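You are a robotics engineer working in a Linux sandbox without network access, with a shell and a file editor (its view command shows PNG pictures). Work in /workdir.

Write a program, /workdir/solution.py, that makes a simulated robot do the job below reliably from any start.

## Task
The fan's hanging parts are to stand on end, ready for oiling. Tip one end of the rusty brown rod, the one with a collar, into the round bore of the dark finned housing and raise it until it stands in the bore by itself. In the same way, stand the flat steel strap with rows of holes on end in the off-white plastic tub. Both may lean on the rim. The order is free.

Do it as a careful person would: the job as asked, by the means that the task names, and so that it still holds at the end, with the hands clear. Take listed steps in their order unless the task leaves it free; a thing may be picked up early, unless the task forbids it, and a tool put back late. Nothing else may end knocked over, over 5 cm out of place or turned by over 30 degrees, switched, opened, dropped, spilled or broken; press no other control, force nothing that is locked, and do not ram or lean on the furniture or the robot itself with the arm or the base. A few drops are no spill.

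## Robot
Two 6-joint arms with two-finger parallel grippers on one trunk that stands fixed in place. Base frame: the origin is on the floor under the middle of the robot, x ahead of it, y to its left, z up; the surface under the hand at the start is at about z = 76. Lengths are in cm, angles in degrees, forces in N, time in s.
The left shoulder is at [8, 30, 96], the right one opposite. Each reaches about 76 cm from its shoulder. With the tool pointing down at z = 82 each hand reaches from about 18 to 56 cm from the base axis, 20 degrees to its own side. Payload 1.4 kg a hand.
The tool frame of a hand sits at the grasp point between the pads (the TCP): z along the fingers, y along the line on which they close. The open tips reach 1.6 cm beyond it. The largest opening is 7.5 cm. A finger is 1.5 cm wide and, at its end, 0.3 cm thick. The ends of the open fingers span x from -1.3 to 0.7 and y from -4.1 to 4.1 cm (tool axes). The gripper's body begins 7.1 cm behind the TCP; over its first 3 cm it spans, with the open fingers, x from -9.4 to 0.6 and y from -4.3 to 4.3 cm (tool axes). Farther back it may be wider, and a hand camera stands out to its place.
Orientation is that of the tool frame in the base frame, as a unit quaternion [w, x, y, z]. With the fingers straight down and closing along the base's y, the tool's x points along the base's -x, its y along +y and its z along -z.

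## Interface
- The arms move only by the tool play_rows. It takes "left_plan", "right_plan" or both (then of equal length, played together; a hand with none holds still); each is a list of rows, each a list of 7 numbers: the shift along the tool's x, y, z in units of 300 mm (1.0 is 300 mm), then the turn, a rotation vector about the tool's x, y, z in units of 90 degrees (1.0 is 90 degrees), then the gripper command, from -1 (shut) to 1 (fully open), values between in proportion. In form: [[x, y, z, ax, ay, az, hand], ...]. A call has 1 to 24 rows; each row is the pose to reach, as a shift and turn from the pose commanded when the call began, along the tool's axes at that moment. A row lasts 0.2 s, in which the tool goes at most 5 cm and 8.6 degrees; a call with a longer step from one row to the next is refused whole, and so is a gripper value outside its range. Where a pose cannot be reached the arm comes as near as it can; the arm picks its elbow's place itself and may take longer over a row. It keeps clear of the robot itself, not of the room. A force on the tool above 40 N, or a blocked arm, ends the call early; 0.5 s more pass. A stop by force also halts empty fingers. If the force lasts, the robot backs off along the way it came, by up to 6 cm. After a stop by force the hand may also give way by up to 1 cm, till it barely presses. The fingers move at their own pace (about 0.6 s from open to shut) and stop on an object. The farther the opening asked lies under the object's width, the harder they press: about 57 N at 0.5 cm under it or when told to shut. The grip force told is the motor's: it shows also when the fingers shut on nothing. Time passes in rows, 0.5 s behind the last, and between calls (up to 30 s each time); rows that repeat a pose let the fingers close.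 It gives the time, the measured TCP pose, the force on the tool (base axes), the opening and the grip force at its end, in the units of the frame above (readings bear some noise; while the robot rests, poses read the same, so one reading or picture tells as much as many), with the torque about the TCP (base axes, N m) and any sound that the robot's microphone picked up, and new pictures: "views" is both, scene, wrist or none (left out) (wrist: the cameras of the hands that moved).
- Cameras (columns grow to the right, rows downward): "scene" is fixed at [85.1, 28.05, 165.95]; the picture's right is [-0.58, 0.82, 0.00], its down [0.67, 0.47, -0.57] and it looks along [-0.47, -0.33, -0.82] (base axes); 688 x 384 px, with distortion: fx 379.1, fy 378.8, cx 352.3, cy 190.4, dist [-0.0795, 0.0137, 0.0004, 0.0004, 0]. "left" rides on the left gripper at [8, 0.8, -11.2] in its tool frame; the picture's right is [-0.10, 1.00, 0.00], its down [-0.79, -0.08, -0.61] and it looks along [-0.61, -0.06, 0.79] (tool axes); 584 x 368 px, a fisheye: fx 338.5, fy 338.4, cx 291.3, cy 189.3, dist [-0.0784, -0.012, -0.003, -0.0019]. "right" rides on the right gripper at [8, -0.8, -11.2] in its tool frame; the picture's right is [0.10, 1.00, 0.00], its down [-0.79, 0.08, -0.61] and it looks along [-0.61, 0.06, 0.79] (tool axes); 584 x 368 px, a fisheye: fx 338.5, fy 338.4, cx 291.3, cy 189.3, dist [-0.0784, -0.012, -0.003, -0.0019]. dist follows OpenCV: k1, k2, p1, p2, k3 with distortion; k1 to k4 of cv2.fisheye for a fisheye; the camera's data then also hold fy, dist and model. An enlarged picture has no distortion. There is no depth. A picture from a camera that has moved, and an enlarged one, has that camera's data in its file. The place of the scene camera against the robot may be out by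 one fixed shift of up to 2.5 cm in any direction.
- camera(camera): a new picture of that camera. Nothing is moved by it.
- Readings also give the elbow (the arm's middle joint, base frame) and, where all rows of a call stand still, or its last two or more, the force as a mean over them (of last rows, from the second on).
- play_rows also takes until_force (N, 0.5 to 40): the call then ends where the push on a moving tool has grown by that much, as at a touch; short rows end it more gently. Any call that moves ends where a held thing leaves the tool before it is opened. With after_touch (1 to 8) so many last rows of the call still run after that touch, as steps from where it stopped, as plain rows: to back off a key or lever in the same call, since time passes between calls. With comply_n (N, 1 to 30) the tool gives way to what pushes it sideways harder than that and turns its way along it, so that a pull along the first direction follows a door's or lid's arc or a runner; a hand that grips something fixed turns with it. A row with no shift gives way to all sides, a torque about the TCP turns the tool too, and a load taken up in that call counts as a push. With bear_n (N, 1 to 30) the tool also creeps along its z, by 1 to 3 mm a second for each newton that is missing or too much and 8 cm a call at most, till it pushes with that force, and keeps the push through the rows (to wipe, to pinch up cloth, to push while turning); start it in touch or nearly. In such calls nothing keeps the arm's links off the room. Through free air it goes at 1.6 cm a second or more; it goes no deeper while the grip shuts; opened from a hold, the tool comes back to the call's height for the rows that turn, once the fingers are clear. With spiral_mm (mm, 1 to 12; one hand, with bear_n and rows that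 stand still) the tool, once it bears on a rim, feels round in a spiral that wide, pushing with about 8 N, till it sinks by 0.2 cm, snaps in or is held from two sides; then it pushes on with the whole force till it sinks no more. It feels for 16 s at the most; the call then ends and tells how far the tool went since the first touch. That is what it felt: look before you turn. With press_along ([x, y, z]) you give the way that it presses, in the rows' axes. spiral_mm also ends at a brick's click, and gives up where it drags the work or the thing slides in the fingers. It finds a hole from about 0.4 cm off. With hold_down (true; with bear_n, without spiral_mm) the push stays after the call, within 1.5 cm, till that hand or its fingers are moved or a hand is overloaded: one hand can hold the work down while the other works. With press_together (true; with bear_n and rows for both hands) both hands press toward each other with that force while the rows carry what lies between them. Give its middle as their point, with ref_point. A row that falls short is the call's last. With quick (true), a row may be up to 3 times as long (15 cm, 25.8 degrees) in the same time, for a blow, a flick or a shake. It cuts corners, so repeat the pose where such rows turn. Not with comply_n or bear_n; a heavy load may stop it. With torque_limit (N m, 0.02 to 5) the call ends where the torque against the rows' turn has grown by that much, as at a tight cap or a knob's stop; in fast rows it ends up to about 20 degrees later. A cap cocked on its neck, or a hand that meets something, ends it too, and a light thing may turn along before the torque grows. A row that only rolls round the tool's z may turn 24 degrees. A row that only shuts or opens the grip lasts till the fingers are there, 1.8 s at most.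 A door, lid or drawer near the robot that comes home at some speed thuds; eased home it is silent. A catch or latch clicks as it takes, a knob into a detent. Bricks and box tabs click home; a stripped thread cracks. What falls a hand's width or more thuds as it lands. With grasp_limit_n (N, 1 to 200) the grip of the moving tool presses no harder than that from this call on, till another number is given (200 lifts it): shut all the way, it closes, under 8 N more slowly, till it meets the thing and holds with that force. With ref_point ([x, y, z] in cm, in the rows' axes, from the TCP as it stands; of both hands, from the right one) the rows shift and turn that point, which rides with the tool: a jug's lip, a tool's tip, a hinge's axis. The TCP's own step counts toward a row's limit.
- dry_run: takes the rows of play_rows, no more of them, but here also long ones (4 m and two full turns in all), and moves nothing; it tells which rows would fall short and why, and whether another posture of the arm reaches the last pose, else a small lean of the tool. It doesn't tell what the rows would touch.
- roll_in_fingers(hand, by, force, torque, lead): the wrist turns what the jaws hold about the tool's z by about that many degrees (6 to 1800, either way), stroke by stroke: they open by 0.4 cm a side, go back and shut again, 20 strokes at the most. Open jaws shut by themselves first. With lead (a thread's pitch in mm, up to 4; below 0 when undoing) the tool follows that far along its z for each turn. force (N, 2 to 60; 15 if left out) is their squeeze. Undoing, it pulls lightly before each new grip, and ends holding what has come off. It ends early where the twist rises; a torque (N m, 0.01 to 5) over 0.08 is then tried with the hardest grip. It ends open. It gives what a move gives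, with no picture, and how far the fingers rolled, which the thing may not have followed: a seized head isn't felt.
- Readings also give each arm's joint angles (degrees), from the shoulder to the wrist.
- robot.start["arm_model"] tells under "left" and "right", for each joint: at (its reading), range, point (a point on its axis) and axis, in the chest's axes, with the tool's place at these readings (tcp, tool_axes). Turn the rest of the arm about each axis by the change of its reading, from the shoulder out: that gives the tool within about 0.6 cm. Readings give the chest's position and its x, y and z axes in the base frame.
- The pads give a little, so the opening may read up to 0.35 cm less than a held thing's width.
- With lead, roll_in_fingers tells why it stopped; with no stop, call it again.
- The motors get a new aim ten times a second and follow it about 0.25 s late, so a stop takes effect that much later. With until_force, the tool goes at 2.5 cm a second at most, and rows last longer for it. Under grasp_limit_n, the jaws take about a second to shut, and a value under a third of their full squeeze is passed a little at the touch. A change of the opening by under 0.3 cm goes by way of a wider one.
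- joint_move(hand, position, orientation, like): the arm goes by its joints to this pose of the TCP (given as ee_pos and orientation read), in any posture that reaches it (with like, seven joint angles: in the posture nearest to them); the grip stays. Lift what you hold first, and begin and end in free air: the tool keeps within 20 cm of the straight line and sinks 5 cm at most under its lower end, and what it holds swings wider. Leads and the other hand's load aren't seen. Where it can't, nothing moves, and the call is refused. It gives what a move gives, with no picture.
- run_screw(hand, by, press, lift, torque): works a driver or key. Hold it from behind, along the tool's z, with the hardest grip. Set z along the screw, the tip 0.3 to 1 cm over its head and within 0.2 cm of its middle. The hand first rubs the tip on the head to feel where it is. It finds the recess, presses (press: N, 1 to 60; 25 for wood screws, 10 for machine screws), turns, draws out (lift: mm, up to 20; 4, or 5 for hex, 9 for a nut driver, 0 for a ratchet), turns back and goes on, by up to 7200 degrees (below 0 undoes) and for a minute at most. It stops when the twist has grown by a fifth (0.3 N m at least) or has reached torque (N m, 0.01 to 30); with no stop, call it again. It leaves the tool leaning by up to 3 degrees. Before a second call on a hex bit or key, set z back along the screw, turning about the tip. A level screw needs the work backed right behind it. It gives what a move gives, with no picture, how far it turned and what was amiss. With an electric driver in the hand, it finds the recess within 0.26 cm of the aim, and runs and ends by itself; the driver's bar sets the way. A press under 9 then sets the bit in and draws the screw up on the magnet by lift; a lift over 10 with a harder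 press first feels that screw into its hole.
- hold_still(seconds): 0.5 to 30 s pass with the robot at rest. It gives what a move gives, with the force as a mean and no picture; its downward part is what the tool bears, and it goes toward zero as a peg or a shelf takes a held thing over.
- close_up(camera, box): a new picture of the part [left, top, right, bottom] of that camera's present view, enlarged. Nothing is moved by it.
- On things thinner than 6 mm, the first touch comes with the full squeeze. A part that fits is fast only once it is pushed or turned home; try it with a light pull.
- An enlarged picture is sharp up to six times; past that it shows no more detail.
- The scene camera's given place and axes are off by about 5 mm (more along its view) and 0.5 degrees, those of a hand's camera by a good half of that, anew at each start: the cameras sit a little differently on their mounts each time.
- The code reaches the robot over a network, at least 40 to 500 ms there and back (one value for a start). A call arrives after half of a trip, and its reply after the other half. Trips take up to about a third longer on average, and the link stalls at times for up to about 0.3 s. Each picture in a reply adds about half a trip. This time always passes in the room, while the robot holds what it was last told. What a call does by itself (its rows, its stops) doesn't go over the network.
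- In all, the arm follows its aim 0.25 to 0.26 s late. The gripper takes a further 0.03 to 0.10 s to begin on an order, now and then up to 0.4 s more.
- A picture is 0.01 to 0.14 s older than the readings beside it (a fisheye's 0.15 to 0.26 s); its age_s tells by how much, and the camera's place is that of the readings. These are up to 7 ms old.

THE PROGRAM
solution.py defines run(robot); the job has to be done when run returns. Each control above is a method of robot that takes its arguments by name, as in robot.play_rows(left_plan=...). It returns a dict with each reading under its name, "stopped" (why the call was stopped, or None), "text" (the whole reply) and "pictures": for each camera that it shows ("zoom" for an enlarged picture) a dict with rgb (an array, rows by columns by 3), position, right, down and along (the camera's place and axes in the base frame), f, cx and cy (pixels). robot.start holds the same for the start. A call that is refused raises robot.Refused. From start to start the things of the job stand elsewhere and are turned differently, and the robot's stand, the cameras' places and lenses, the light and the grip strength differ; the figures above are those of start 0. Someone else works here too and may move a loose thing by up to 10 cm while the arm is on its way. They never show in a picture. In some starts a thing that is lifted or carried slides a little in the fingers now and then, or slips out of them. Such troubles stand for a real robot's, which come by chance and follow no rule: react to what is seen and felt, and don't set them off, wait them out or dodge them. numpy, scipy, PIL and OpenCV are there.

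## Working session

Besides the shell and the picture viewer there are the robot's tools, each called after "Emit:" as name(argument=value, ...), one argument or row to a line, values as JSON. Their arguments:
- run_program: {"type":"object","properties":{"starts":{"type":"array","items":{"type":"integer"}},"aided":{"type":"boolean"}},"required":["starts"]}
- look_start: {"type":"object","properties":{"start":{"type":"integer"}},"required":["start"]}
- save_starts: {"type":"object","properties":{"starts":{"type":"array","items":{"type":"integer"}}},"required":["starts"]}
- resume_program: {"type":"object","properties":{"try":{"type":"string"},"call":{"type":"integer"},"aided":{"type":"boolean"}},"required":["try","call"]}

Start 0 reads:
t: 0.0
left_ee_pos: [39.75, 29.97, 88.48]
left_orientation: [0.001, 0.004, 1.0, 0.005]
left_contact_force: [-0.7, -0.2, -0.1]
left_moment: [0.01, 0.02, 0.02]
left_gripper_width: 7.47
left_grasp_force: 0.1
left_joint angles: [0.3, 26.8, 0.0, 93.2, 59.9, 90.5, -0.2]
left_elbow: [20.0, 29.85, 119.55]
right_ee_pos: [39.77, -30.32, 88.45]
right_orientation: [0.001, 0.0, 1.0, -0.003]
right_contact_force: [0.0, -0.1, -0.1]
right_moment: [-0.03, 0.01, 0.0]
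right_gripper_width: 7.5
right_grasp_force: 0.0
right_joint angles: [-0.3, 26.8, 0.0, 93.3, 59.8, 90.3, -0.3]
right_elbow: [19.78, -30.38, 119.55]
chest position: [-0.01, -0.01, 96.0]
chest axes: [[1.0, 0.0, 0.0], [0.0, 1.0, 0.0], [0.0, 0.0, 1.0]]
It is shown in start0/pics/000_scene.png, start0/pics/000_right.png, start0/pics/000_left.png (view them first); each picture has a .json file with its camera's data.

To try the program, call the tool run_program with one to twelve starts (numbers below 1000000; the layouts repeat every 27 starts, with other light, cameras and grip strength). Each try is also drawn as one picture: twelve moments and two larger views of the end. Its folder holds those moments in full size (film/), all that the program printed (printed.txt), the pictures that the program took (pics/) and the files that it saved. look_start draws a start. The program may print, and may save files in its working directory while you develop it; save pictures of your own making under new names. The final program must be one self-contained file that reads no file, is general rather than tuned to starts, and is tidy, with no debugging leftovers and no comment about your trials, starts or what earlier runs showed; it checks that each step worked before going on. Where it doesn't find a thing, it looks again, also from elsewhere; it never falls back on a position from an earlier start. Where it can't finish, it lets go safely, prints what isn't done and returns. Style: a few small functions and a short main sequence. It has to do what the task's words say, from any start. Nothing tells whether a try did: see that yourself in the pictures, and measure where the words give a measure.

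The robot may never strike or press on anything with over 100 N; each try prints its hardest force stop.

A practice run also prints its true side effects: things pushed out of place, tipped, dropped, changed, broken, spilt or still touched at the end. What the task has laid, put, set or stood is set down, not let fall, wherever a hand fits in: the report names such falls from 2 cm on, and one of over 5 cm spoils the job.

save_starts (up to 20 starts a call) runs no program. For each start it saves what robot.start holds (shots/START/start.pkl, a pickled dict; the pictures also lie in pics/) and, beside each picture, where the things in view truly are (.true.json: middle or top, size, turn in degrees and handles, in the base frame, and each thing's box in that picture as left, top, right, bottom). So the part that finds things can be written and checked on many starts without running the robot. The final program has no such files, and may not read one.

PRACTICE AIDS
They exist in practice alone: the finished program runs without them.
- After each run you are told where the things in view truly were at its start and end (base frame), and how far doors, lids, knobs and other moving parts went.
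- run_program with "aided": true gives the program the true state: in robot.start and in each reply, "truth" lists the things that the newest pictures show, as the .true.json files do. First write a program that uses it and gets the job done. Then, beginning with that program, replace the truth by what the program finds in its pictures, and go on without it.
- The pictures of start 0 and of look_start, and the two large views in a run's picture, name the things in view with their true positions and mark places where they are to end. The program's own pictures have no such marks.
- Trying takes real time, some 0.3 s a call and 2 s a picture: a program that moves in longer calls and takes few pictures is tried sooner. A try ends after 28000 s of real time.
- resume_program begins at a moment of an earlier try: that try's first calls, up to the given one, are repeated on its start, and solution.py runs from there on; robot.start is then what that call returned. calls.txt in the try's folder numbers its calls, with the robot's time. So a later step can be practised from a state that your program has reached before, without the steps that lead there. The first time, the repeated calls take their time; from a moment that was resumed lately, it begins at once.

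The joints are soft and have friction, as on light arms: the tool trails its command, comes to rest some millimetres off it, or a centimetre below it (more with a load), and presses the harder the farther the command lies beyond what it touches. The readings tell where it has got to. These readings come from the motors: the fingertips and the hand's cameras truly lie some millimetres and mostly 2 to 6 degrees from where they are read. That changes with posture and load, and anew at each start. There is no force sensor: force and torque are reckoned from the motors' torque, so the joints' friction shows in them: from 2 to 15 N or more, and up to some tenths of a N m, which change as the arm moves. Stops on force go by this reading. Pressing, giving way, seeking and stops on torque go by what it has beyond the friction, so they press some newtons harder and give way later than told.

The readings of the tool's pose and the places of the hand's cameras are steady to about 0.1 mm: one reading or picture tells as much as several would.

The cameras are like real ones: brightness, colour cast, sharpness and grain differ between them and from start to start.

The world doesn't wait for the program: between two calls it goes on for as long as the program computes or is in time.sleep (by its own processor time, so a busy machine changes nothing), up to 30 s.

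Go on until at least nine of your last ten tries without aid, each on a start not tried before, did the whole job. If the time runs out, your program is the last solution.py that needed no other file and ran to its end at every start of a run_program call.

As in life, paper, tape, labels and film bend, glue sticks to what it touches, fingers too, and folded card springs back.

```bash
cd /workdir && ls -laR . | head -50 && cat start0/pics/*.json && nproc && free -g && python3 -c "import sys, numpy, scipy, cv2, PIL; print(sys.version, numpy.__version__, scipy.__version__, cv2.__version__, PIL.__version__)"
```

```text
.:
total 16
drwxr-xr-x  4 agent agent 4096 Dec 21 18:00 .
drwxr-xr-x 22 root  root  4096 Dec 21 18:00 ..
drwxr-xr-x  2 agent agent 4096 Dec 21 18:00 pics
drwxr-xr-x  3 agent agent 4096 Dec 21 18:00 start0

./pics:
total 8
drwxr-xr-x 2 agent agent 4096 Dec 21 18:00 .
drwxr-xr-x 4 agent agent 4096 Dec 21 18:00 ..

./start0:
total 12
drwxr-xr-x 3 agent agent 4096 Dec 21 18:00 .
drwxr-xr-x 4 agent agent 4096 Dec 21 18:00 ..
drwxr-xr-x 2 agent agent 4096 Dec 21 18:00 pics

./start0/pics:
total 1008
drwxr-xr-x 2 agent agent   4096 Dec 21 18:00 .
drwxr-xr-x 3 agent agent   4096 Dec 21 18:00 ..
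-rw-r--r-- 1 agent agent    272 Jan  1  1970 000_left.json
-rw-r--r-- 1 agent agent 297312 Jan  1  1970 000_left.png
-rw-r--r-- 1 agent agent    274 Jan  1  1970 000_right.json
-rw-r--r-- 1 agent agent 278507 Jan  1  1970 000_right.png
-rw-r--r-- 1 agent agent    272 Jan  1  1970 000_scene.json
-rw-r--r-- 1 agent agent 431324 Jan  1  1970 000_scene.png
{"position": [31.8, 30.79, 99.56], "right": [0.1077, 0.9942, 0.0084], "down": [0.7853, -0.0903, 0.6126], "along": [0.6097, -0.0594, -0.7903], "f": 338.5, "cx": 291.3, "cy": 189.3, "fy": 338.4, "dist": [-0.0784, -0.012, -0.003, -0.0019], "model": "fisheye", "age_s": 0.232}{"position": [31.76, -30.93, 99.53], "right": [-0.0961, 0.9954, -0.0064], "down": [0.7859, 0.0798, 0.6132], "along": [0.6108, 0.0539, -0.7899], "f": 338.5, "cx": 291.3, "cy": 189.3, "fy": 338.4, "dist": [-0.0784, -0.012, -0.003, -0.0019], "model": "fisheye", "age_s": 0.219}{"position": [85.1, 28.05, 165.95], "right": [-0.5763, 0.8172, 0.0], "down": [0.6694, 0.4721, -0.5736], "along": [-0.4687, -0.3305, -0.8192], "f": 379.1, "cx": 352.3, "cy": 190.4, "fy": 378.8, "dist": [-0.0795, 0.0137, 0.0004, 0.0004, 0], "model": "radial", "age_s": 0.03}2
               total        used        free      shared  buff/cache   available
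Mem:               3           0           3           0           0           3
Swap:              0           0           0
3.13.15 (main, Aug  5 2026, 12:25:43) [GCC 15.3.0] 2.3.5 1.16.1 4.12.0 12.3.0
```

View /workdir/start0/pics/000_scene.png

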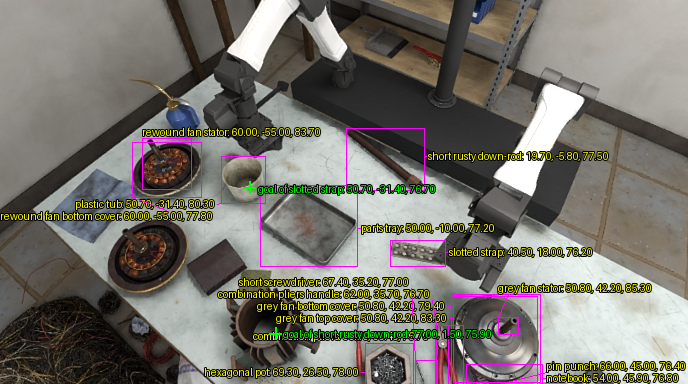

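View /workdir/start0/pics/000_right.png

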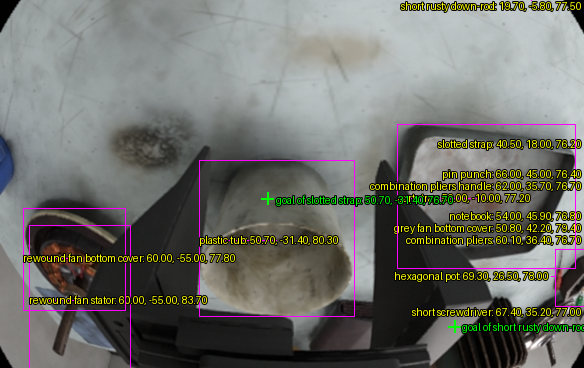

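View /workdir/start0/pics/000_left.png

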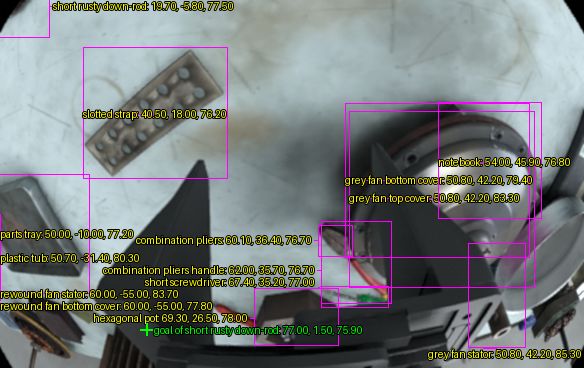

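Emit:
save_starts(
  starts=[0,1,2,3,4,5,6,7,8,9,10,11,12,13,14,15,16,17,18,19],
)

```text
shots/0: start.pkl, pics/000_scene.true.json, pics/000_right.true.json, pics/000_left.true.json
shots/1: start.pkl, pics/000_scene.true.json, pics/000_right.true.json, pics/000_left.true.json
shots/2: start.pkl, pics/000_scene.true.json, pics/000_right.true.json, pics/000_left.true.json
shots/3: start.pkl, pics/000_scene.true.json, pics/000_right.true.json, pics/000_left.true.json
shots/4: start.pkl, pics/000_scene.true.json, pics/000_right.true.json, pics/000_left.true.json
shots/5: start.pkl, pics/000_scene.true.json, pics/000_right.true.json, pics/000_left.true.json
shots/6: start.pkl, pics/000_scene.true.json, pics/000_right.true.json, pics/000_left.true.json
shots/7: start.pkl, pics/000_scene.true.json, pics/000_right.true.json, pics/000_left.true.json
shots/8: start.pkl, pics/000_scene.true.json, pics/000_right.true.json, pics/000_left.true.json
shots/9: start.pkl, pics/000_scene.true.json, pics/000_right.true.json, pics/000_left.true.json
shots/10: start.pkl, pics/000_scene.true.json, pics/000_right.true.json, pics/000_left.true.json
shots/11: start.pkl, pics/000_scene.true.json, pics/000_right.true.json, pics/000_left.true.json
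shots/12: start.pkl, pics/000_scene.true.json, pics/000_right.true.json, pics/000_left.true.json
shots/13: start.pkl, pics/000_scene.true.json, pics/000_right.true.json, pics/000_left.true.json
shots/14: start.pkl, pics/000_scene.true.json, pics/000_right.true.json, pics/000_left.true.json
shots/15: start.pkl, pics/000_scene.true.json, pics/000_right.true.json, pics/000_left.true.json
shots/16: start.pkl, pics/000_scene.true.json, pics/000_right.true.json, pics/000_left.true.json
shots/17: start.pkl, pics/000_scene.true.json, pics/000_right.true.json, pics/000_left.true.json
shots/18: start.pkl, pics/000_scene.true.json, pics/000_right.true.json, pics/000_left.true.json
shots/19: start.pkl, pics/000_scene.true.json, pics/000_right.true.json, pics/000_left.true.json
```

Emit:
save_starts(
  starts=[20,21,22,23,24,25,26,27,28,29,30,31,32,33,34,35,36,37,38,39],
)

```text
shots/20: start.pkl, pics/000_scene.true.json, pics/000_right.true.json, pics/000_left.true.json
shots/21: start.pkl, pics/000_scene.true.json, pics/000_right.true.json, pics/000_left.true.json
shots/22: start.pkl, pics/000_scene.true.json, pics/000_right.true.json, pics/000_left.true.json
shots/23: start.pkl, pics/000_scene.true.json, pics/000_right.true.json, pics/000_left.true.json
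shots/24: start.pkl, pics/000_scene.true.json, pics/000_right.true.json, pics/000_left.true.json
shots/25: start.pkl, pics/000_scene.true.json, pics/000_right.true.json, pics/000_left.true.json
shots/26: start.pkl, pics/000_scene.true.json, pics/000_right.true.json, pics/000_left.true.json
shots/27: start.pkl, pics/000_scene.true.json, pics/000_right.true.json, pics/000_left.true.json
shots/28: start.pkl, pics/000_scene.true.json, pics/000_right.true.json, pics/000_left.true.json
shots/29: start.pkl, pics/000_scene.true.json, pics/000_right.true.json, pics/000_left.true.json
shots/30: start.pkl, pics/000_scene.true.json, pics/000_right.true.json, pics/000_left.true.json
shots/31: start.pkl, pics/000_scene.true.json, pics/000_right.true.json, pics/000_left.true.json
shots/32: start.pkl, pics/000_scene.true.json, pics/000_right.true.json, pics/000_left.true.json
shots/33: start.pkl, pics/000_scene.true.json, pics/000_right.true.json, pics/000_left.true.json
shots/34: start.pkl, pics/000_scene.true.json, pics/000_right.true.json, pics/000_left.true.json
shots/35: start.pkl, pics/000_scene.true.json, pics/000_right.true.json, pics/000_left.true.json
shots/36: start.pkl, pics/000_scene.true.json, pics/000_right.true.json, pics/000_left.true.json
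shots/37: start.pkl, pics/000_scene.true.json, pics/000_right.true.json, pics/000_left.true.json
shots/38: start.pkl, pics/000_scene.true.json, pics/000_right.true.json, pics/000_left.true.json
shots/39: start.pkl, pics/000_scene.true.json, pics/000_right.true.json, pics/000_left.true.json
```

```bash
cd /workdir && ls -R shots/0 && cat shots/0/pics/000_scene.true.json && python3 -c "
import pickle
d=pickle.load(open('shots/0/start.pkl','rb'))
for k,v in d.items():
    if k=='pictures':
        for c,p in v.items(): print(c,{a:(b if a!='rgb' else b.shape) for a,b in p.items()})
    else: print(k,':',v)
"
```

```text
shots/0:
pics
start.pkl

shots/0/pics:
000_left.json
000_left.png
000_left.true.json
000_right.json
000_right.png
000_right.true.json
000_scene.json
000_scene.png
000_scene.true.json
{"time_s": 0.0, "things": [{"name": "short rusty down-rod", "centre": [19.7, -5.8, 77.5], "size": [30.4, 2.9, 3.4], "yaw": -103.0, "tilt": 1, "foot_top_z": [75.5, 79.5], "box": [346, 128, 424, 190]}, {"name": "bore of the finned housing", "top": [77.0, 1.5, 75.9], "size": [6.8, 6.8], "yaw": 90.0}, {"name": "slotted strap", "centre": [40.5, 18.0, 76.2], "size": [4.4, 14.0, 0.4], "yaw": 23.0, "tilt": 0, "foot_top_z": [76.0, 76.4], "box": [390, 240, 445, 266]}, {"name": "plastic tub", "centre": [50.7, -31.4, 80.3], "size": [10.8, 10.5, 8.7], "yaw": -108.0, "tilt": 0, "foot_top_z": [76.0, 84.7], "box": [221, 156, 265, 203]}, {"name": "grey fan top cover", "centre": [50.8, 42.2, 83.3], "size": [18.0, 18.0, 4.3], "yaw": 130.0, "tilt": 0, "foot_top_z": [81.2, 85.5], "box": [453, 294, 540, 382]}, {"name": "grey fan stator", "centre": [50.8, 42.2, 85.3], "size": [12.4, 12.4, 14.5], "yaw": 130.0, "tilt": 0, "foot_top_z": [78.1, 92.6], "box": [498, 317, 518, 334]}, {"name": "grey fan bottom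 cover", "centre": [50.8, 42.2, 79.4], "size": [18.4, 18.4, 3.6], "yaw": 130.0, "tilt": 0, "foot_top_z": [77.6, 81.2], "box": [451, 296, 537, 384]}, {"name": "notebook", "centre": [54.0, 45.9, 76.8], "size": [18.5, 14.0, 1.6], "yaw": 50.0, "tilt": 0, "foot_top_z": [76.0, 77.6], "box": [466, 364, 542, 399]}, {"name": "combination pliers", "centre": [60.1, 36.4, 76.7], "size": [16.0, 3.6, 1.7], "yaw": -144.0, "tilt": 0, "foot_top_z": [75.9, 77.5], "box": [435, 325, 463, 400]}, {"name": "parts tray", "centre": [50.0, -10.0, 77.2], "size": [22.0, 15.0, 2.5], "yaw": 90.0, "tilt": 0, "foot_top_z": [76.0, 78.5], "box": [260, 185, 357, 266]}, {"name": "combination pliers handle", "centre": [62.0, 35.7, 76.7], "moves": "turns", "axis": [0.0, 0.0, -1.0], "pivot": [57.4, 33.6, 76.6], "now": 0.0, "shut_open": [0.0, 32.0], "box": [436, 325, 448, 400]}, {"name": "hexagonal pot", "centre": [69.3, 26.5, 78.0], "size": [10.8, 9.4, 4.0], "yaw": 96.0, "tilt": 0, "foot_top_z": [76.0, 80.0], "box": [365, 343, 413, 400]}, {"name": "short screwdriver", "centre": [67.4, 35.2, 77.0], "size": [12.3, 2.0, 2.0], "yaw": -128.0, "tilt": 0, "foot_top_z": [76.0, 78.0], "box": [415, 360, 437, 400]}, {"name": "pin punch", "centre": [66.0, 45.0, 76.4], "size": [7.8, 1.0, 1.0], "yaw": -137.0, "tilt": 22, "foot_top_z": [75.8, 77.1], "box": [465, 391, 470, 400]}, {"name": "rewound fan stator", "centre": [60.0, -55.0, 83.7], "size": [13.5, 13.5, 14.5], "yaw": 160.0, "tilt": 0, "foot_top_z": [76.5, 91.0], "box": [142, 138, 191, 189]}, {"name": "rewound fan bottom cover", "centre": [60.0, -55.0, 77.8], "size": [20.0, 20.0, 3.6], "yaw": 160.0, "tilt": 0, "foot_top_z": [76.0, 79.6], "box": [132, 142, 201, 197]}]}stopped : None
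text : t: 0.0
left_ee_pos: [39.75, 29.97, 88.48]
left_orientation: [0.001, 0.004, 1.0, 0.005]
left_contact_force: [-0.7, -0.2, -0.1]
left_moment: [0.01, 0.02, 0.02]
left_gripper_width: 7.47
left_grasp_force: 0.1
left_joint angles: [0.3, 26.8, 0.0, 93.2, 59.9, 90.5, -0.2]
left_elbow: [20.0, 29.85, 119.55]
right_ee_pos: [39.77, -30.32, 88.45]
right_orientation: [0.001, 0.0, 1.0, -0.003]
right_contact_force: [0.0, -0.1, -0.1]
right_moment: [-0.03, 0.01, 0.0]
right_gripper_width: 7.5
right_grasp_force: 0.0
right_joint angles: [-0.3, 26.8, 0.0, 93.3, 59.8, 90.3, -0.3]
right_elbow: [19.78, -30.38, 119.55]
chest position: [-0.01, -0.01, 96.0]
chest axes: [[1.0, 0.0, 0.0], [0.0, 1.0, 0.0], [0.0, 0.0, 1.0]]
t : 0.0
left_ee_pos : [39.75, 29.97, 88.48]
left_orientation : [0.001, 0.004, 1.0, 0.005]
left_contact_force : [-0.7, -0.2, -0.1]
left_moment : [0.01, 0.02, 0.02]
left_gripper_width : 7.47
left_grasp_force : 0.1
left_joint angles : [0.3, 26.8, 0.0, 93.2, 59.9, 90.5, -0.2]
left_elbow : [20.0, 29.85, 119.55]
right_ee_pos : [39.77, -30.32, 88.45]
right_orientation : [0.001, 0.0, 1.0, -0.003]
right_contact_force : [0.0, -0.1, -0.1]
right_moment : [-0.03, 0.01, 0.0]
right_gripper_width : 7.5
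right_grasp_force : 0.0
right_joint angles : [-0.3, 26.8, 0.0, 93.3, 59.8, 90.3, -0.3]
right_elbow : [19.78, -30.38, 119.55]
chest position : [-0.01, -0.01, 96.0]
chest axes : [[1.0, 0.0, 0.0], [0.0, 1.0, 0.0], [0.0, 0.0, 1.0]]
scene {'position': array([ 85.1 ,  28.05, 165.95]), 'right': array([-0.5763,  0.8172,  0.    ]), 'down': array([ 0.6694,  0.4721, -0.5736]), 'along': array([-0.4687, -0.3305, -0.8192]), 'f': 379.1, 'cx': 352.3, 'cy': 190.4, 'fy': 378.8, 'dist': array([-0.0795,  0.0137,  0.0004,  0.0004,  0.    ]), 'model': 'radial', 'age_s': 0.03, 'rgb': (384, 688, 3)}
right {'position': array([ 31.76, -30.93,  99.53]), 'right': array([-0.0961,  0.9954, -0.0064]), 'down': array([0.7859, 0.0798, 0.6132]), 'along': array([ 0.6108,  0.0539, -0.7899]), 'f': 338.5, 'cx': 291.3, 'cy': 189.3, 'fy': 338.4, 'dist': array([-0.0784, -0.012 , -0.003 , -0.0019]), 'model': 'fisheye', 'age_s': 0.219, 'rgb': (368, 584, 3)}
left {'position': array([31.8 , 30.79, 99.56]), 'right': array([0.1077, 0.9942, 0.0084]), 'down': array([ 0.7853, -0.0903,  0.6126]), 'along': array([ 0.6097, -0.0594, -0.7903]), 'f': 338.5, 'cx': 291.3, 'cy': 189.3, 'fy': 338.4, 'dist': array([-0.0784, -0.012 , -0.003 , -0.0019]), 'model': 'fisheye', 'age_s': 0.232, 'rgb': (368, 584, 3)}
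arm_model : {'left': {'at': [0.31, 26.75, 0.0, 93.23, 59.92, 90.49, -0.22], 'range': [[-148.0, 173.0], [-88.0, 118.0], [0.0, 0.0], [2.0, 175.0], [-88.0, 88.0], [2.0, 178.0], [-118.0, 118.0]], 'point': [[6.0, 30.0, -4.09], [8.0, 29.99, 0.0], [8.0, 29.99, 0.0], [19.88, 29.92, 23.57], [44.1, 29.79, 16.53], [48.07, 29.77, 9.13], [44.12, 29.83, 5.6]], 'axis': [[0.0, 0.0, -1.0], [0.0054, 1.0, 0.0], [0.0, 0.0, 0.0], [0.0054, 1.0, 0.0], [0.0054, 1.0, 0.0], [1.0, -0.0054, 0.0017], [-0.0018, -0.0085, 1.0]], 'slides': [False, False, False, False, False, False, False], 'tcp': [39.75, 29.98, -7.51], 'tool_axes': [[-1.0, 0.0092, -0.0017], [0.0092, 0.9999, 0.0085], [0.0018, 0.0085, -1.0]]}, 'right': {'at': [-0.31, 26.8, 0.0, 93.27, 59.79, 90.35, -0.28], 'range': [[-148.0, 173.0], [-88.0, 118.0], [0.0, 0.0], [2.0, 175.0], [-88.0, 88.0], [2.0, 178.0], [-118.0, 118.0]], 'point': [[6.0, -30.0, -4.09], [8.0, -30.01, 0.0], [8.0, -30.01, 0.0], [19.9, -30.07, 23.56], [44.11, -30.2, 16.48], [48.08, -30.23, 9.09], [44.14, -30.23, 5.55]], 'axis': [[0.0, 0.0, 1.0], [0.0054, 1.0, 0.0], [0.0, 0.0, 0.0], [0.0054, 1.0, 0.0], [0.0054, 1.0, 0.0], [-1.0, 0.0054, -0.0025], [0.0025, -0.0061, -1.0]], 'slides': [False, False, False, False, False, False, False], 'tcp': [39.77, -30.31, -7.56], 'tool_axes': [[-1.0, 0.0005, -0.0025], [0.0005, 1.0, -0.0061], [0.0025, -0.0061, -1.0]]}}
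```

View /workdir/shots/0/pics/000_scene.png

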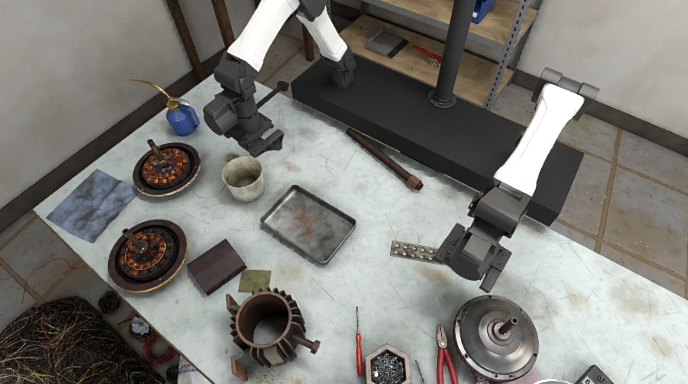

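```bash
cd /workdir && cat > tab.py <<'E'
import json,pickle,sys
for s in range(40):
    T={}
    for c in ['scene','left','right']:
        for t in json.load(open(f'shots/{s}/pics/000_{c}.true.json'))['things']: T.setdefault(t['name'],t)
    d=pickle.load(open(f'shots/{s}/start.pkl','rb'))
    o=f'{s:2d} '
    for n,t in T.items():
        if any(k in n for k in ['rod','bore','strap','tub']):
            o+=f"| {n[:14]} {t.get('centre',t.get('top'))} {t['size']} {t['yaw']} "
    print(o)
for s in range(40):
    d=pickle.load(open(f'shots/{s}/start.pkl','rb'))
    p=d['pictures']['scene']
    print(s,p['position'],p['along'],p['f'],p['rgb'].shape,d['left_ee_pos'],d['right_ee_pos'],d['chest position'], d['pictures']['left']['f'])
E
python3 tab.py
python3 -c "
from PIL import Image
for k in range(5):
    im=Image.new('RGB',(688*2,384*3))
    for i in range(6):
        s=k*6+i
        im.paste(Image.open(f'shots/{s}/pics/000_scene.png'),((i%2)*688,(i//2)*384))
    im.save(f'pics/sheet{k}.png')
"
```

```text
 0 | short rusty do [19.7, -5.8, 77.5] [30.4, 2.9, 3.4] -103.0 | bore of the fi [77.0, 1.5, 75.9] [6.8, 6.8] 90.0 | slotted strap [40.5, 18.0, 76.2] [4.4, 14.0, 0.4] 23.0 | plastic tub [50.7, -31.4, 80.3] [10.8, 10.5, 8.7] -108.0 
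 1 | short rusty do [20.3, -13.1, 77.5] [30.4, 2.9, 3.4] -167.0 | bore of the fi [59.0, -49.9, 75.9] [6.8, 6.8] 45.0 | slotted strap [45.8, -16.7, 76.2] [4.4, 14.0, 0.4] 128.0 | plastic tub [18.0, -56.6, 80.3] [10.8, 10.5, 8.7] 41.0 
 2 | short rusty do [22.9, -7.8, 77.5] [30.4, 2.9, 3.4] -129.0 | bore of the fi [77.0, 1.5, 75.9] [6.8, 6.8] 90.0 | slotted strap [52.0, 17.7, 76.2] [4.4, 14.0, 0.4] -42.0 | plastic tub [52.6, -31.5, 80.3] [10.8, 10.5, 8.7] 109.0 
 3 | short rusty do [35.2, 11.1, 77.5] [30.4, 2.9, 3.4] -36.0 | bore of the fi [49.9, 59.0, 75.9] [6.8, 6.8] 135.0 | slotted strap [15.1, 49.1, 76.2] [4.4, 14.0, 0.4] 117.0 | plastic tub [51.6, 18.1, 80.3] [10.8, 10.5, 8.7] -134.0 
 4 | short rusty do [32.8, -25.1, 77.5] [30.4, 2.9, 3.4] -69.0 | slotted strap [51.4, 21.4, 76.2] [4.4, 14.0, 0.4] -178.0 | plastic tub [49.8, -32.2, 80.3] [10.8, 10.5, 8.7] -65.0 
 5 | short rusty do [24.2, 8.7, 77.4] [30.4, 2.9, 3.4] 142.0 | bore of the fi [77.0, 11.5, 75.9] [6.8, 6.8] 90.0 | slotted strap [43.4, 28.8, 76.2] [4.4, 14.0, 0.4] 24.0 | plastic tub [43.3, -23.3, 80.3] [10.8, 10.5, 8.7] -32.0 
 6 | short rusty do [28.8, 35.7, 77.5] [30.4, 2.9, 3.4] 104.0 | slotted strap [40.8, 21.6, 76.2] [4.4, 14.0, 0.4] 166.0 | plastic tub [44.0, -23.8, 80.3] [10.8, 10.5, 8.7] -9.0 
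 7 | short rusty do [32.3, -9.7, 77.5] [30.4, 2.9, 3.4] 85.0 | bore of the fi [52.0, -64.0, 75.9] [6.8, 6.8] 45.0 | slotted strap [41.0, -45.5, 76.2] [4.4, 14.0, 0.4] -116.0 | plastic tub [6.0, -62.7, 80.3] [10.8, 10.5, 8.7] 107.0 
 8 | short rusty do [55.2, -20.5, 77.4] [30.4, 2.9, 3.4] -101.0 | bore of the fi [78.1, 30.8, 75.9] [6.8, 6.8] 135.0 | slotted strap [44.8, 15.5, 76.2] [4.4, 14.0, 0.4] 162.0 | plastic tub [80.3, -10.0, 80.3] [10.8, 10.5, 8.7] 130.0 
 9 | short rusty do [25.3, -7.1, 77.4] [30.4, 2.9, 3.4] 88.0 | bore of the fi [62.6, -46.3, 75.9] [6.8, 6.8] 45.0 | slotted strap [50.8, -14.8, 76.2] [4.4, 14.0, 0.4] -104.0 | plastic tub [24.1, -55.6, 80.3] [10.8, 10.5, 8.7] 74.0 
10 | short rusty do [31.0, -8.5, 77.5] [30.4, 2.9, 3.4] 23.0 | bore of the fi [55.5, -53.4, 75.9] [6.8, 6.8] 45.0 | slotted strap [40.8, -28.2, 76.2] [4.4, 14.0, 0.4] -108.0 | plastic tub [12.2, -58.3, 80.3] [10.8, 10.5, 8.7] -133.0 
11 | short rusty do [20.2, 15.6, 77.4] [30.4, 2.9, 3.4] -132.0 | bore of the fi [49.9, 59.0, 75.9] [6.8, 6.8] 135.0 | slotted strap [20.0, 49.9, 76.2] [4.4, 14.0, 0.4] 51.0 | plastic tub [50.9, 12.4, 80.3] [10.8, 10.5, 8.7] -114.0 
12 | short rusty do [21.9, -1.7, 77.5] [30.4, 2.9, 3.4] -90.0 | bore of the fi [77.0, 11.5, 75.9] [6.8, 6.8] 90.0 | slotted strap [50.8, 27.2, 76.2] [4.4, 14.0, 0.4] -169.0 | plastic tub [48.0, -21.4, 80.3] [10.8, 10.5, 8.7] 125.0 
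13 | short rusty do [30.0, -11.8, 77.5] [30.4, 2.9, 3.4] 49.0 | bore of the fi [59.0, -49.9, 75.9] [6.8, 6.8] 45.0 | slotted strap [45.4, -16.4, 76.2] [4.4, 14.0, 0.4] 68.0 | plastic tub [14.1, -50.9, 80.3] [10.8, 10.5, 8.7] 86.0 
14 | short rusty do [23.9, 8.4, 77.5] [30.4, 2.9, 3.4] -64.0 | bore of the fi [53.4, 55.5, 75.9] [6.8, 6.8] 135.0 | slotted strap [28.6, 44.1, 76.2] [4.4, 14.0, 0.4] -69.0 | plastic tub [62.3, 20.2, 80.3] [10.8, 10.5, 8.7] 135.0 
15 | short rusty do [40.9, 7.6, 77.5] [30.4, 2.9, 3.4] -50.0 | bore of the fi [53.4, 55.5, 75.9] [6.8, 6.8] 135.0 | slotted strap [19.9, 41.6, 76.2] [4.4, 14.0, 0.4] 88.0 | plastic tub [57.5, 12.0, 80.3] [10.8, 10.5, 8.7] 110.0 
16 | short rusty do [28.0, 16.2, 77.4] [30.4, 2.9, 3.4] -82.0 | bore of the fi [64.0, 59.0, 75.9] [6.8, 6.8] 135.0 | slotted strap [25.9, 51.1, 76.2] [4.4, 14.0, 0.4] 105.0 | plastic tub [69.1, 21.3, 80.3] [10.8, 10.5, 8.7] 137.0 
17 | short rusty do [25.3, -3.9, 77.5] [30.4, 2.9, 3.4] -125.0 | bore of the fi [77.0, 11.5, 75.9] [6.8, 6.8] 90.0 | slotted strap [44.1, 20.5, 76.2] [4.4, 14.0, 0.4] -79.0 | plastic tub [52.1, -21.5, 80.3] [10.8, 10.5, 8.7] -74.0 
18 | short rusty do [17.4, 14.3, 77.4] [30.4, 2.9, 3.4] -90.0 | bore of the fi [53.4, 55.5, 75.9] [6.8, 6.8] 135.0 | slotted strap [17.9, 49.0, 76.2] [4.4, 14.0, 0.4] -121.0 | plastic tub [52.7, 6.0, 80.3] [10.8, 10.5, 8.7] 158.0 
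19 | short rusty do [36.0, 6.1, 77.5] [30.4, 2.9, 3.4] 149.0 | bore of the fi [78.1, 37.8, 75.9] [6.8, 6.8] 135.0 | slotted strap [62.2, 31.9, 76.2] [4.4, 14.0, 0.4] 132.0 | plastic tub [77.5, -8.9, 80.3] [10.8, 10.5, 8.7] 153.0 
20 | short rusty do [16.7, -18.8, 77.4] [30.4, 2.9, 3.4] 152.0 | bore of the fi [62.6, -46.3, 75.9] [6.8, 6.8] 45.0 | slotted strap [57.1, -11.9, 76.2] [4.4, 14.0, 0.4] -108.0 | plastic tub [26.6, -55.4, 80.3] [10.8, 10.5, 8.7] -146.0 
21 | short rusty do [21.5, 41.2, 77.5] [30.4, 2.9, 3.4] 97.0 | bore of the fi [77.0, 16.5, 75.9] [6.8, 6.8] 90.0 | slotted strap [44.6, 22.4, 76.2] [4.4, 14.0, 0.4] 82.0 | plastic tub [47.3, -14.5, 80.3] [10.8, 10.5, 8.7] -96.0 
22 | short rusty do [28.7, 6.2, 77.5] [30.4, 2.9, 3.4] -59.0 | bore of the fi [49.9, 59.0, 75.9] [6.8, 6.8] 135.0 | slotted strap [25.2, 41.4, 76.2] [4.4, 14.0, 0.4] 139.0 | plastic tub [49.6, 12.7, 80.3] [10.8, 10.5, 8.7] 123.0 
23 | short rusty do [22.0, 11.8, 77.5] [30.4, 2.9, 3.4] -92.0 | slotted strap [16.8, 50.9, 76.2] [4.4, 14.0, 0.4] 153.0 | plastic tub [55.6, 8.6, 80.3] [10.8, 10.5, 8.7] 11.0 
24 | short rusty do [45.1, -6.9, 77.5] [30.4, 2.9, 3.4] -101.0 | bore of the fi [78.1, 30.8, 75.9] [6.8, 6.8] 135.0 | slotted strap [55.4, 12.7, 76.2] [4.4, 14.0, 0.4] 136.0 | plastic tub [80.5, -14.1, 80.3] [10.8, 10.5, 8.7] -25.0 
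25 | short rusty do [31.4, -9.6, 77.5] [30.4, 2.9, 3.4] -83.0 | bore of the fi [77.0, 11.5, 75.9] [6.8, 6.8] 90.0 | slotted strap [49.4, 27.8, 76.2] [4.4, 14.0, 0.4] 36.0 | plastic tub [44.8, -22.4, 80.3] [10.8, 10.5, 8.7] 153.0 
26 | short rusty do [25.4, -13.3, 77.5] [30.4, 2.9, 3.4] 53.0 | slotted strap [41.6, -16.3, 76.2] [4.4, 14.0, 0.4] 131.0 | plastic tub [15.3, -62.4, 80.3] [10.8, 10.5, 8.7] 57.0 
27 | short rusty do [19.7, -5.8, 77.5] [30.4, 2.9, 3.4] -103.0 | slotted strap [40.5, 18.0, 76.2] [4.4, 14.0, 0.4] 23.0 | plastic tub [50.7, -31.4, 80.3] [10.8, 10.5, 8.7] -108.0 
28 | short rusty do [20.3, -13.1, 77.5] [30.4, 2.9, 3.4] -167.0 | bore of the fi [59.0, -49.9, 75.9] [6.8, 6.8] 45.0 | slotted strap [45.8, -16.7, 76.2] [4.4, 14.0, 0.4] 128.0 | plastic tub [18.0, -56.6, 80.3] [10.8, 10.5, 8.7] 41.0 
29 | short rusty do [22.9, -7.8, 77.5] [30.4, 2.9, 3.4] -129.0 | slotted strap [52.0, 17.7, 76.2] [4.4, 14.0, 0.4] -42.0 | plastic tub [52.6, -31.5, 80.3] [10.8, 10.5, 8.7] 109.0 
30 | short rusty do [35.2, 11.1, 77.5] [30.4, 2.9, 3.4] -36.0 | bore of the fi [49.9, 59.0, 75.9] [6.8, 6.8] 135.0 | slotted strap [15.1, 49.1, 76.2] [4.4, 14.0, 0.4] 117.0 | plastic tub [51.6, 18.1, 80.3] [10.8, 10.5, 8.7] -134.0 
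31 | short rusty do [32.8, -25.1, 77.5] [30.4, 2.9, 3.4] -69.0 | bore of the fi [77.0, 1.5, 75.9] [6.8, 6.8] 90.0 | slotted strap [51.4, 21.4, 76.2] [4.4, 14.0, 0.4] -178.0 | plastic tub [49.8, -32.2, 80.3] [10.8, 10.5, 8.7] -65.0 
32 | short rusty do [24.2, 8.7, 77.4] [30.4, 2.9, 3.4] 142.0 | bore of the fi [77.0, 11.5, 75.9] [6.8, 6.8] 90.0 | slotted strap [43.4, 28.8, 76.2] [4.4, 14.0, 0.4] 24.0 | plastic tub [43.3, -23.3, 80.3] [10.8, 10.5, 8.7] -32.0 
33 | short rusty do [28.8, 35.7, 77.5] [30.4, 2.9, 3.4] 104.0 | bore of the fi [77.0, 11.5, 75.9] [6.8, 6.8] 90.0 | slotted strap [40.8, 21.6, 76.2] [4.4, 14.0, 0.4] 166.0 | plastic tub [44.0, -23.8, 80.3] [10.8, 10.5, 8.7] -9.0 
34 | short rusty do [32.3, -9.7, 77.5] [30.4, 2.9, 3.4] 85.0 | bore of the fi [52.0, -64.0, 75.9] [6.8, 6.8] 45.0 | slotted strap [41.0, -45.5, 76.2] [4.4, 14.0, 0.4] -116.0 | plastic tub [6.0, -62.7, 80.3] [10.8, 10.5, 8.7] 107.0 
35 | short rusty do [55.2, -20.5, 77.4] [30.4, 2.9, 3.4] -101.0 | bore of the fi [78.1, 30.8, 75.9] [6.8, 6.8] 135.0 | slotted strap [44.8, 15.5, 76.2] [4.4, 14.0, 0.4] 162.0 | plastic tub [80.3, -10.0, 80.3] [10.8, 10.5, 8.7] 130.0 
36 | short rusty do [25.3, -7.1, 77.4] [30.4, 2.9, 3.4] 88.0 | bore of the fi [62.6, -46.3, 75.9] [6.8, 6.8] 45.0 | slotted strap [50.8, -14.8, 76.2] [4.4, 14.0, 0.4] -104.0 | plastic tub [24.1, -55.6, 80.3] [10.8, 10.5, 8.7] 74.0 
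37 | short rusty do [31.0, -8.5, 77.5] [30.4, 2.9, 3.4] 23.0 | bore of the fi [55.5, -53.4, 75.9] [6.8, 6.8] 45.0 | slotted strap [40.8, -28.2, 76.2] [4.4, 14.0, 0.4] -108.0 | plastic tub [12.2, -58.3, 80.3] [10.8, 10.5, 8.7] -133.0 
38 | short rusty do [20.2, 15.6, 77.4] [30.4, 2.9, 3.4] -132.0 | bore of the fi [49.9, 59.0, 75.9] [6.8, 6.8] 135.0 | slotted strap [20.0, 49.9, 76.2] [4.4, 14.0, 0.4] 51.0 | plastic tub [50.9, 12.4, 80.3] [10.8, 10.5, 8.7] -114.0 
39 | short rusty do [21.9, -1.7, 77.5] [30.4, 2.9, 3.4] -90.0 | bore of the fi [77.0, 11.5, 75.9] [6.8, 6.8] 90.0 | slotted strap [50.8, 27.2, 76.2] [4.4, 14.0, 0.4] -169.0 | plastic tub [48.0, -21.4, 80.3] [10.8, 10.5, 8.7] 125.0 
0 [ 85.1   28.05 165.95] [-0.4687 -0.3305 -0.8192] 379.1 (384, 688, 3) [39.75, 29.97, 88.48] [39.77, -30.32, 88.45] [-0.01, -0.01, 96.0] 338.5
1 [ 80.34 -83.63 153.7 ] [-0.5441  0.5    -0.6737] 424.5 (384, 688, 3) [39.46, 29.95, 88.84] [39.61, -30.08, 88.4] [-0.02, -0.0, 96.0] 338.5
2 [ 93.56  13.22 164.27] [-0.5316 -0.2197 -0.818 ] 369.6 (384, 688, 3) [39.37, 30.15, 89.11] [39.83, -29.96, 88.45] [-0.0, -0.02, 96.01] 338.5
3 [-30.99  28.89 163.71] [ 0.6566 -0.0955 -0.7481] 414.6 (384, 688, 3) [39.56, 29.74, 88.9] [39.73, -30.22, 88.46] [-0.01, -0.01, 96.01] 338.5
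4 [122.67  11.88 184.9 ] [-0.6327 -0.1447 -0.7608] 486.7 (384, 688, 3) [39.86, 30.08, 88.56] [39.82, -29.9, 88.43] [0.01, 0.0, 95.99] 338.5
5 [116.41  -6.03 192.68] [-0.5741  0.0534 -0.8171] 463.4 (384, 688, 3) [39.77, 30.02, 88.55] [39.76, -30.06, 88.44] [0.0, 0.02, 95.99] 338.5
6 [ 89.61 -29.46 163.57] [-0.5042  0.388  -0.7715] 403.4 (384, 688, 3) [39.84, 30.29, 88.55] [39.33, -29.98, 88.46] [-0.01, -0.02, 96.01] 338.5
7 [  66.43 -124.47  195.44] [-0.3302  0.5656 -0.7557] 486.7 (384, 688, 3) [39.69, 29.84, 88.51] [39.73, -29.96, 88.44] [0.02, 0.02, 95.99] 338.5
8 [120.4   30.26 146.45] [-0.6964 -0.306  -0.6492] 450.9 (384, 688, 3) [39.89, 30.0, 88.49] [39.83, -30.04, 88.47] [0.0, -0.0, 96.02] 338.5
9 [100.16 -66.15 199.04] [-0.5195  0.2426 -0.8193] 486.7 (384, 688, 3) [39.68, 30.12, 88.54] [39.81, -30.25, 88.45] [-0.01, 0.01, 96.0] 338.5
10 [ 95.92 -48.75 169.17] [-0.6492  0.1721 -0.7409] 443.5 (384, 688, 3) [39.62, 30.06, 88.89] [39.81, -30.28, 88.42] [-0.01, 0.01, 95.99] 338.5
11 [ 71.19  98.8  195.07] [-0.283  -0.5306 -0.7989] 486.7 (384, 688, 3) [39.65, 29.91, 88.49] [39.87, -30.26, 88.46] [-0.0, 0.0, 96.01] 338.5
12 [ 87.91  32.32 164.87] [-0.4841 -0.3185 -0.815 ] 357.4 (384, 688, 3) [39.81, 30.29, 88.54] [39.82, -30.25, 88.47] [-0.01, -0.0, 96.03] 338.5
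13 [ 91.69 -18.5  176.  ] [-0.6004  0.0266 -0.7993] 415.0 (384, 688, 3) [39.69, 29.76, 88.51] [39.74, -30.21, 88.45] [-0.0, -0.01, 95.99] 338.5
14 [ 92.36  36.98 167.59] [-0.5869 -0.0739 -0.8063] 414.8 (384, 688, 3) [39.69, 29.8, 88.61] [39.86, -30.11, 88.51] [0.01, -0.0, 95.99] 338.5
15 [100.33  56.4  160.46] [-0.6317 -0.3118 -0.7098] 486.7 (384, 688, 3) [39.92, 30.1, 88.52] [39.75, -30.24, 88.44] [0.02, -0.01, 96.01] 338.5
16 [126.81  40.54 146.73] [-0.8119 -0.069  -0.5797] 486.7 (384, 688, 3) [39.75, 30.23, 88.58] [39.73, -30.21, 88.43] [-0.01, 0.0, 96.0] 338.5
17 [145.97 -15.2  158.19] [-0.8091  0.0978 -0.5794] 486.7 (384, 688, 3) [39.78, 30.29, 88.57] [39.81, -30.27, 88.48] [0.01, -0.0, 96.0] 338.5
18 [123.31  40.58 188.52] [-0.6886 -0.1339 -0.7127] 486.7 (384, 688, 3) [39.61, 29.96, 88.58] [39.78, -30.03, 88.47] [-0.0, 0.01, 96.01] 338.5
19 [111.91  49.15 154.48] [-0.5194 -0.4385 -0.7334] 372.9 (384, 688, 3) [39.73, 30.08, 88.59] [39.79, -29.74, 88.5] [0.01, -0.01, 96.0] 338.5
20 [ 48.88 -99.37 147.3 ] [-0.1575  0.7463 -0.6467] 460.7 (384, 688, 3) [39.68, 30.13, 88.65] [39.77, -30.22, 88.41] [-0.0, -0.0, 95.98] 338.5
21 [103.74  17.15 164.27] [-0.6075 -0.0389 -0.7934] 401.8 (384, 688, 3) [39.73, 30.22, 88.49] [39.7, -30.23, 88.44] [-0.0, -0.0, 95.99] 338.5
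22 [-22.24  40.05 159.19] [ 0.6695 -0.2215 -0.709 ] 484.2 (384, 688, 3) [39.73, 30.0, 88.57] [39.77, -30.24, 88.48] [0.0, -0.0, 96.01] 338.5
23 [126.79  15.5  188.51] [-0.6715  0.0732 -0.7374] 486.7 (384, 688, 3) [39.69, 30.25, 88.54] [39.82, -30.17, 88.45] [0.0, -0.0, 96.02] 338.5
24 [102.07  36.13 161.65] [-0.4429 -0.3848 -0.8098] 379.7 (384, 688, 3) [39.67, 30.02, 88.46] [39.38, -29.99, 88.44] [-0.01, 0.0, 95.99] 338.5
25 [107.89  -2.93 152.1 ] [-0.6798  0.0466 -0.7319] 365.7 (384, 688, 3) [39.3, 29.98, 88.94] [39.82, -30.08, 88.45] [0.0, -0.01, 95.99] 338.5
26 [-60.69 -44.7  191.25] [ 0.6681  0.1171 -0.7348] 486.7 (384, 688, 3) [39.7, 29.98, 88.46] [39.7, -30.22, 88.53] [0.01, 0.0, 95.98] 338.5
27 [ 94.81 -48.69 149.86] [-0.5152  0.5195 -0.6817] 423.3 (384, 688, 3) [39.77, 30.0, 88.55] [39.74, -30.26, 88.45] [0.0, 0.02, 96.0] 338.5
28 [ 94.09 -96.26 186.22] [-0.5054  0.4718 -0.7225] 486.7 (384, 688, 3) [39.43, 30.03, 88.73] [39.61, -30.05, 88.41] [-0.0, -0.01, 96.0] 338.5
29 [ 98.32 -25.31 158.96] [-0.6286  0.2056 -0.7501] 406.2 (384, 688, 3) [39.19, 30.22, 88.86] [39.78, -30.32, 88.47] [0.02, 0.02, 96.0] 338.5
30 [ 98.92  45.47 168.44] [-0.6285 -0.1394 -0.7652] 485.8 (384, 688, 3) [39.44, 30.01, 88.92] [39.71, -30.16, 88.44] [0.01, 0.0, 96.0] 338.5
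31 [ 93.   -12.95 164.9 ] [-0.5361  0.0644 -0.8417] 384.7 (384, 688, 3) [39.86, 30.26, 88.56] [39.8, -30.29, 88.47] [-0.01, 0.01, 95.99] 338.5
32 [132.03  -1.21 178.26] [-0.7102  0.0163 -0.7039] 486.7 (384, 688, 3) [39.76, 30.09, 88.54] [39.77, -30.06, 88.46] [0.0, 0.02, 96.0] 338.5
33 [102.06 -26.62 154.56] [-0.6577  0.336  -0.6742] 448.6 (384, 688, 3) [39.83, 29.96, 88.5] [39.44, -30.25, 88.46] [0.02, -0.02, 95.99] 338.5
34 [ 31.84 -98.25 177.57] [-0.0962  0.5666 -0.8183] 393.2 (384, 688, 3) [39.69, 30.08, 88.43] [39.72, -29.96, 88.45] [-0.01, -0.0, 95.99] 338.5
35 [121.31  42.64 136.39] [-0.6818 -0.4283 -0.593 ] 397.3 (384, 688, 3) [39.91, 29.92, 88.51] [39.8, -30.28, 88.46] [-0.01, -0.01, 96.0] 338.5
36 [ 93.5  -27.96 170.73] [-0.6096 -0.0062 -0.7927] 420.0 (384, 688, 3) [39.67, 30.25, 88.49] [39.82, -30.24, 88.44] [0.01, -0.0, 96.02] 338.5
37 [ 98.83 -58.31 162.17] [-0.6776  0.2519 -0.6909] 445.8 (384, 688, 3) [39.44, 29.72, 88.88] [39.8, -30.27, 88.43] [0.01, 0.01, 96.01] 338.5
38 [101.28  46.93 160.71] [-0.673  -0.1812 -0.7171] 453.7 (384, 688, 3) [39.65, 30.25, 88.5] [39.86, -30.01, 88.44] [-0.02, -0.01, 96.0] 338.5
39 [ 88.   -17.33 168.57] [-0.4972  0.1915 -0.8462] 370.8 (384, 688, 3) [39.77, 29.96, 88.55] [39.84, -30.03, 88.47] [-0.0, -0.0, 96.0] 338.5
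```

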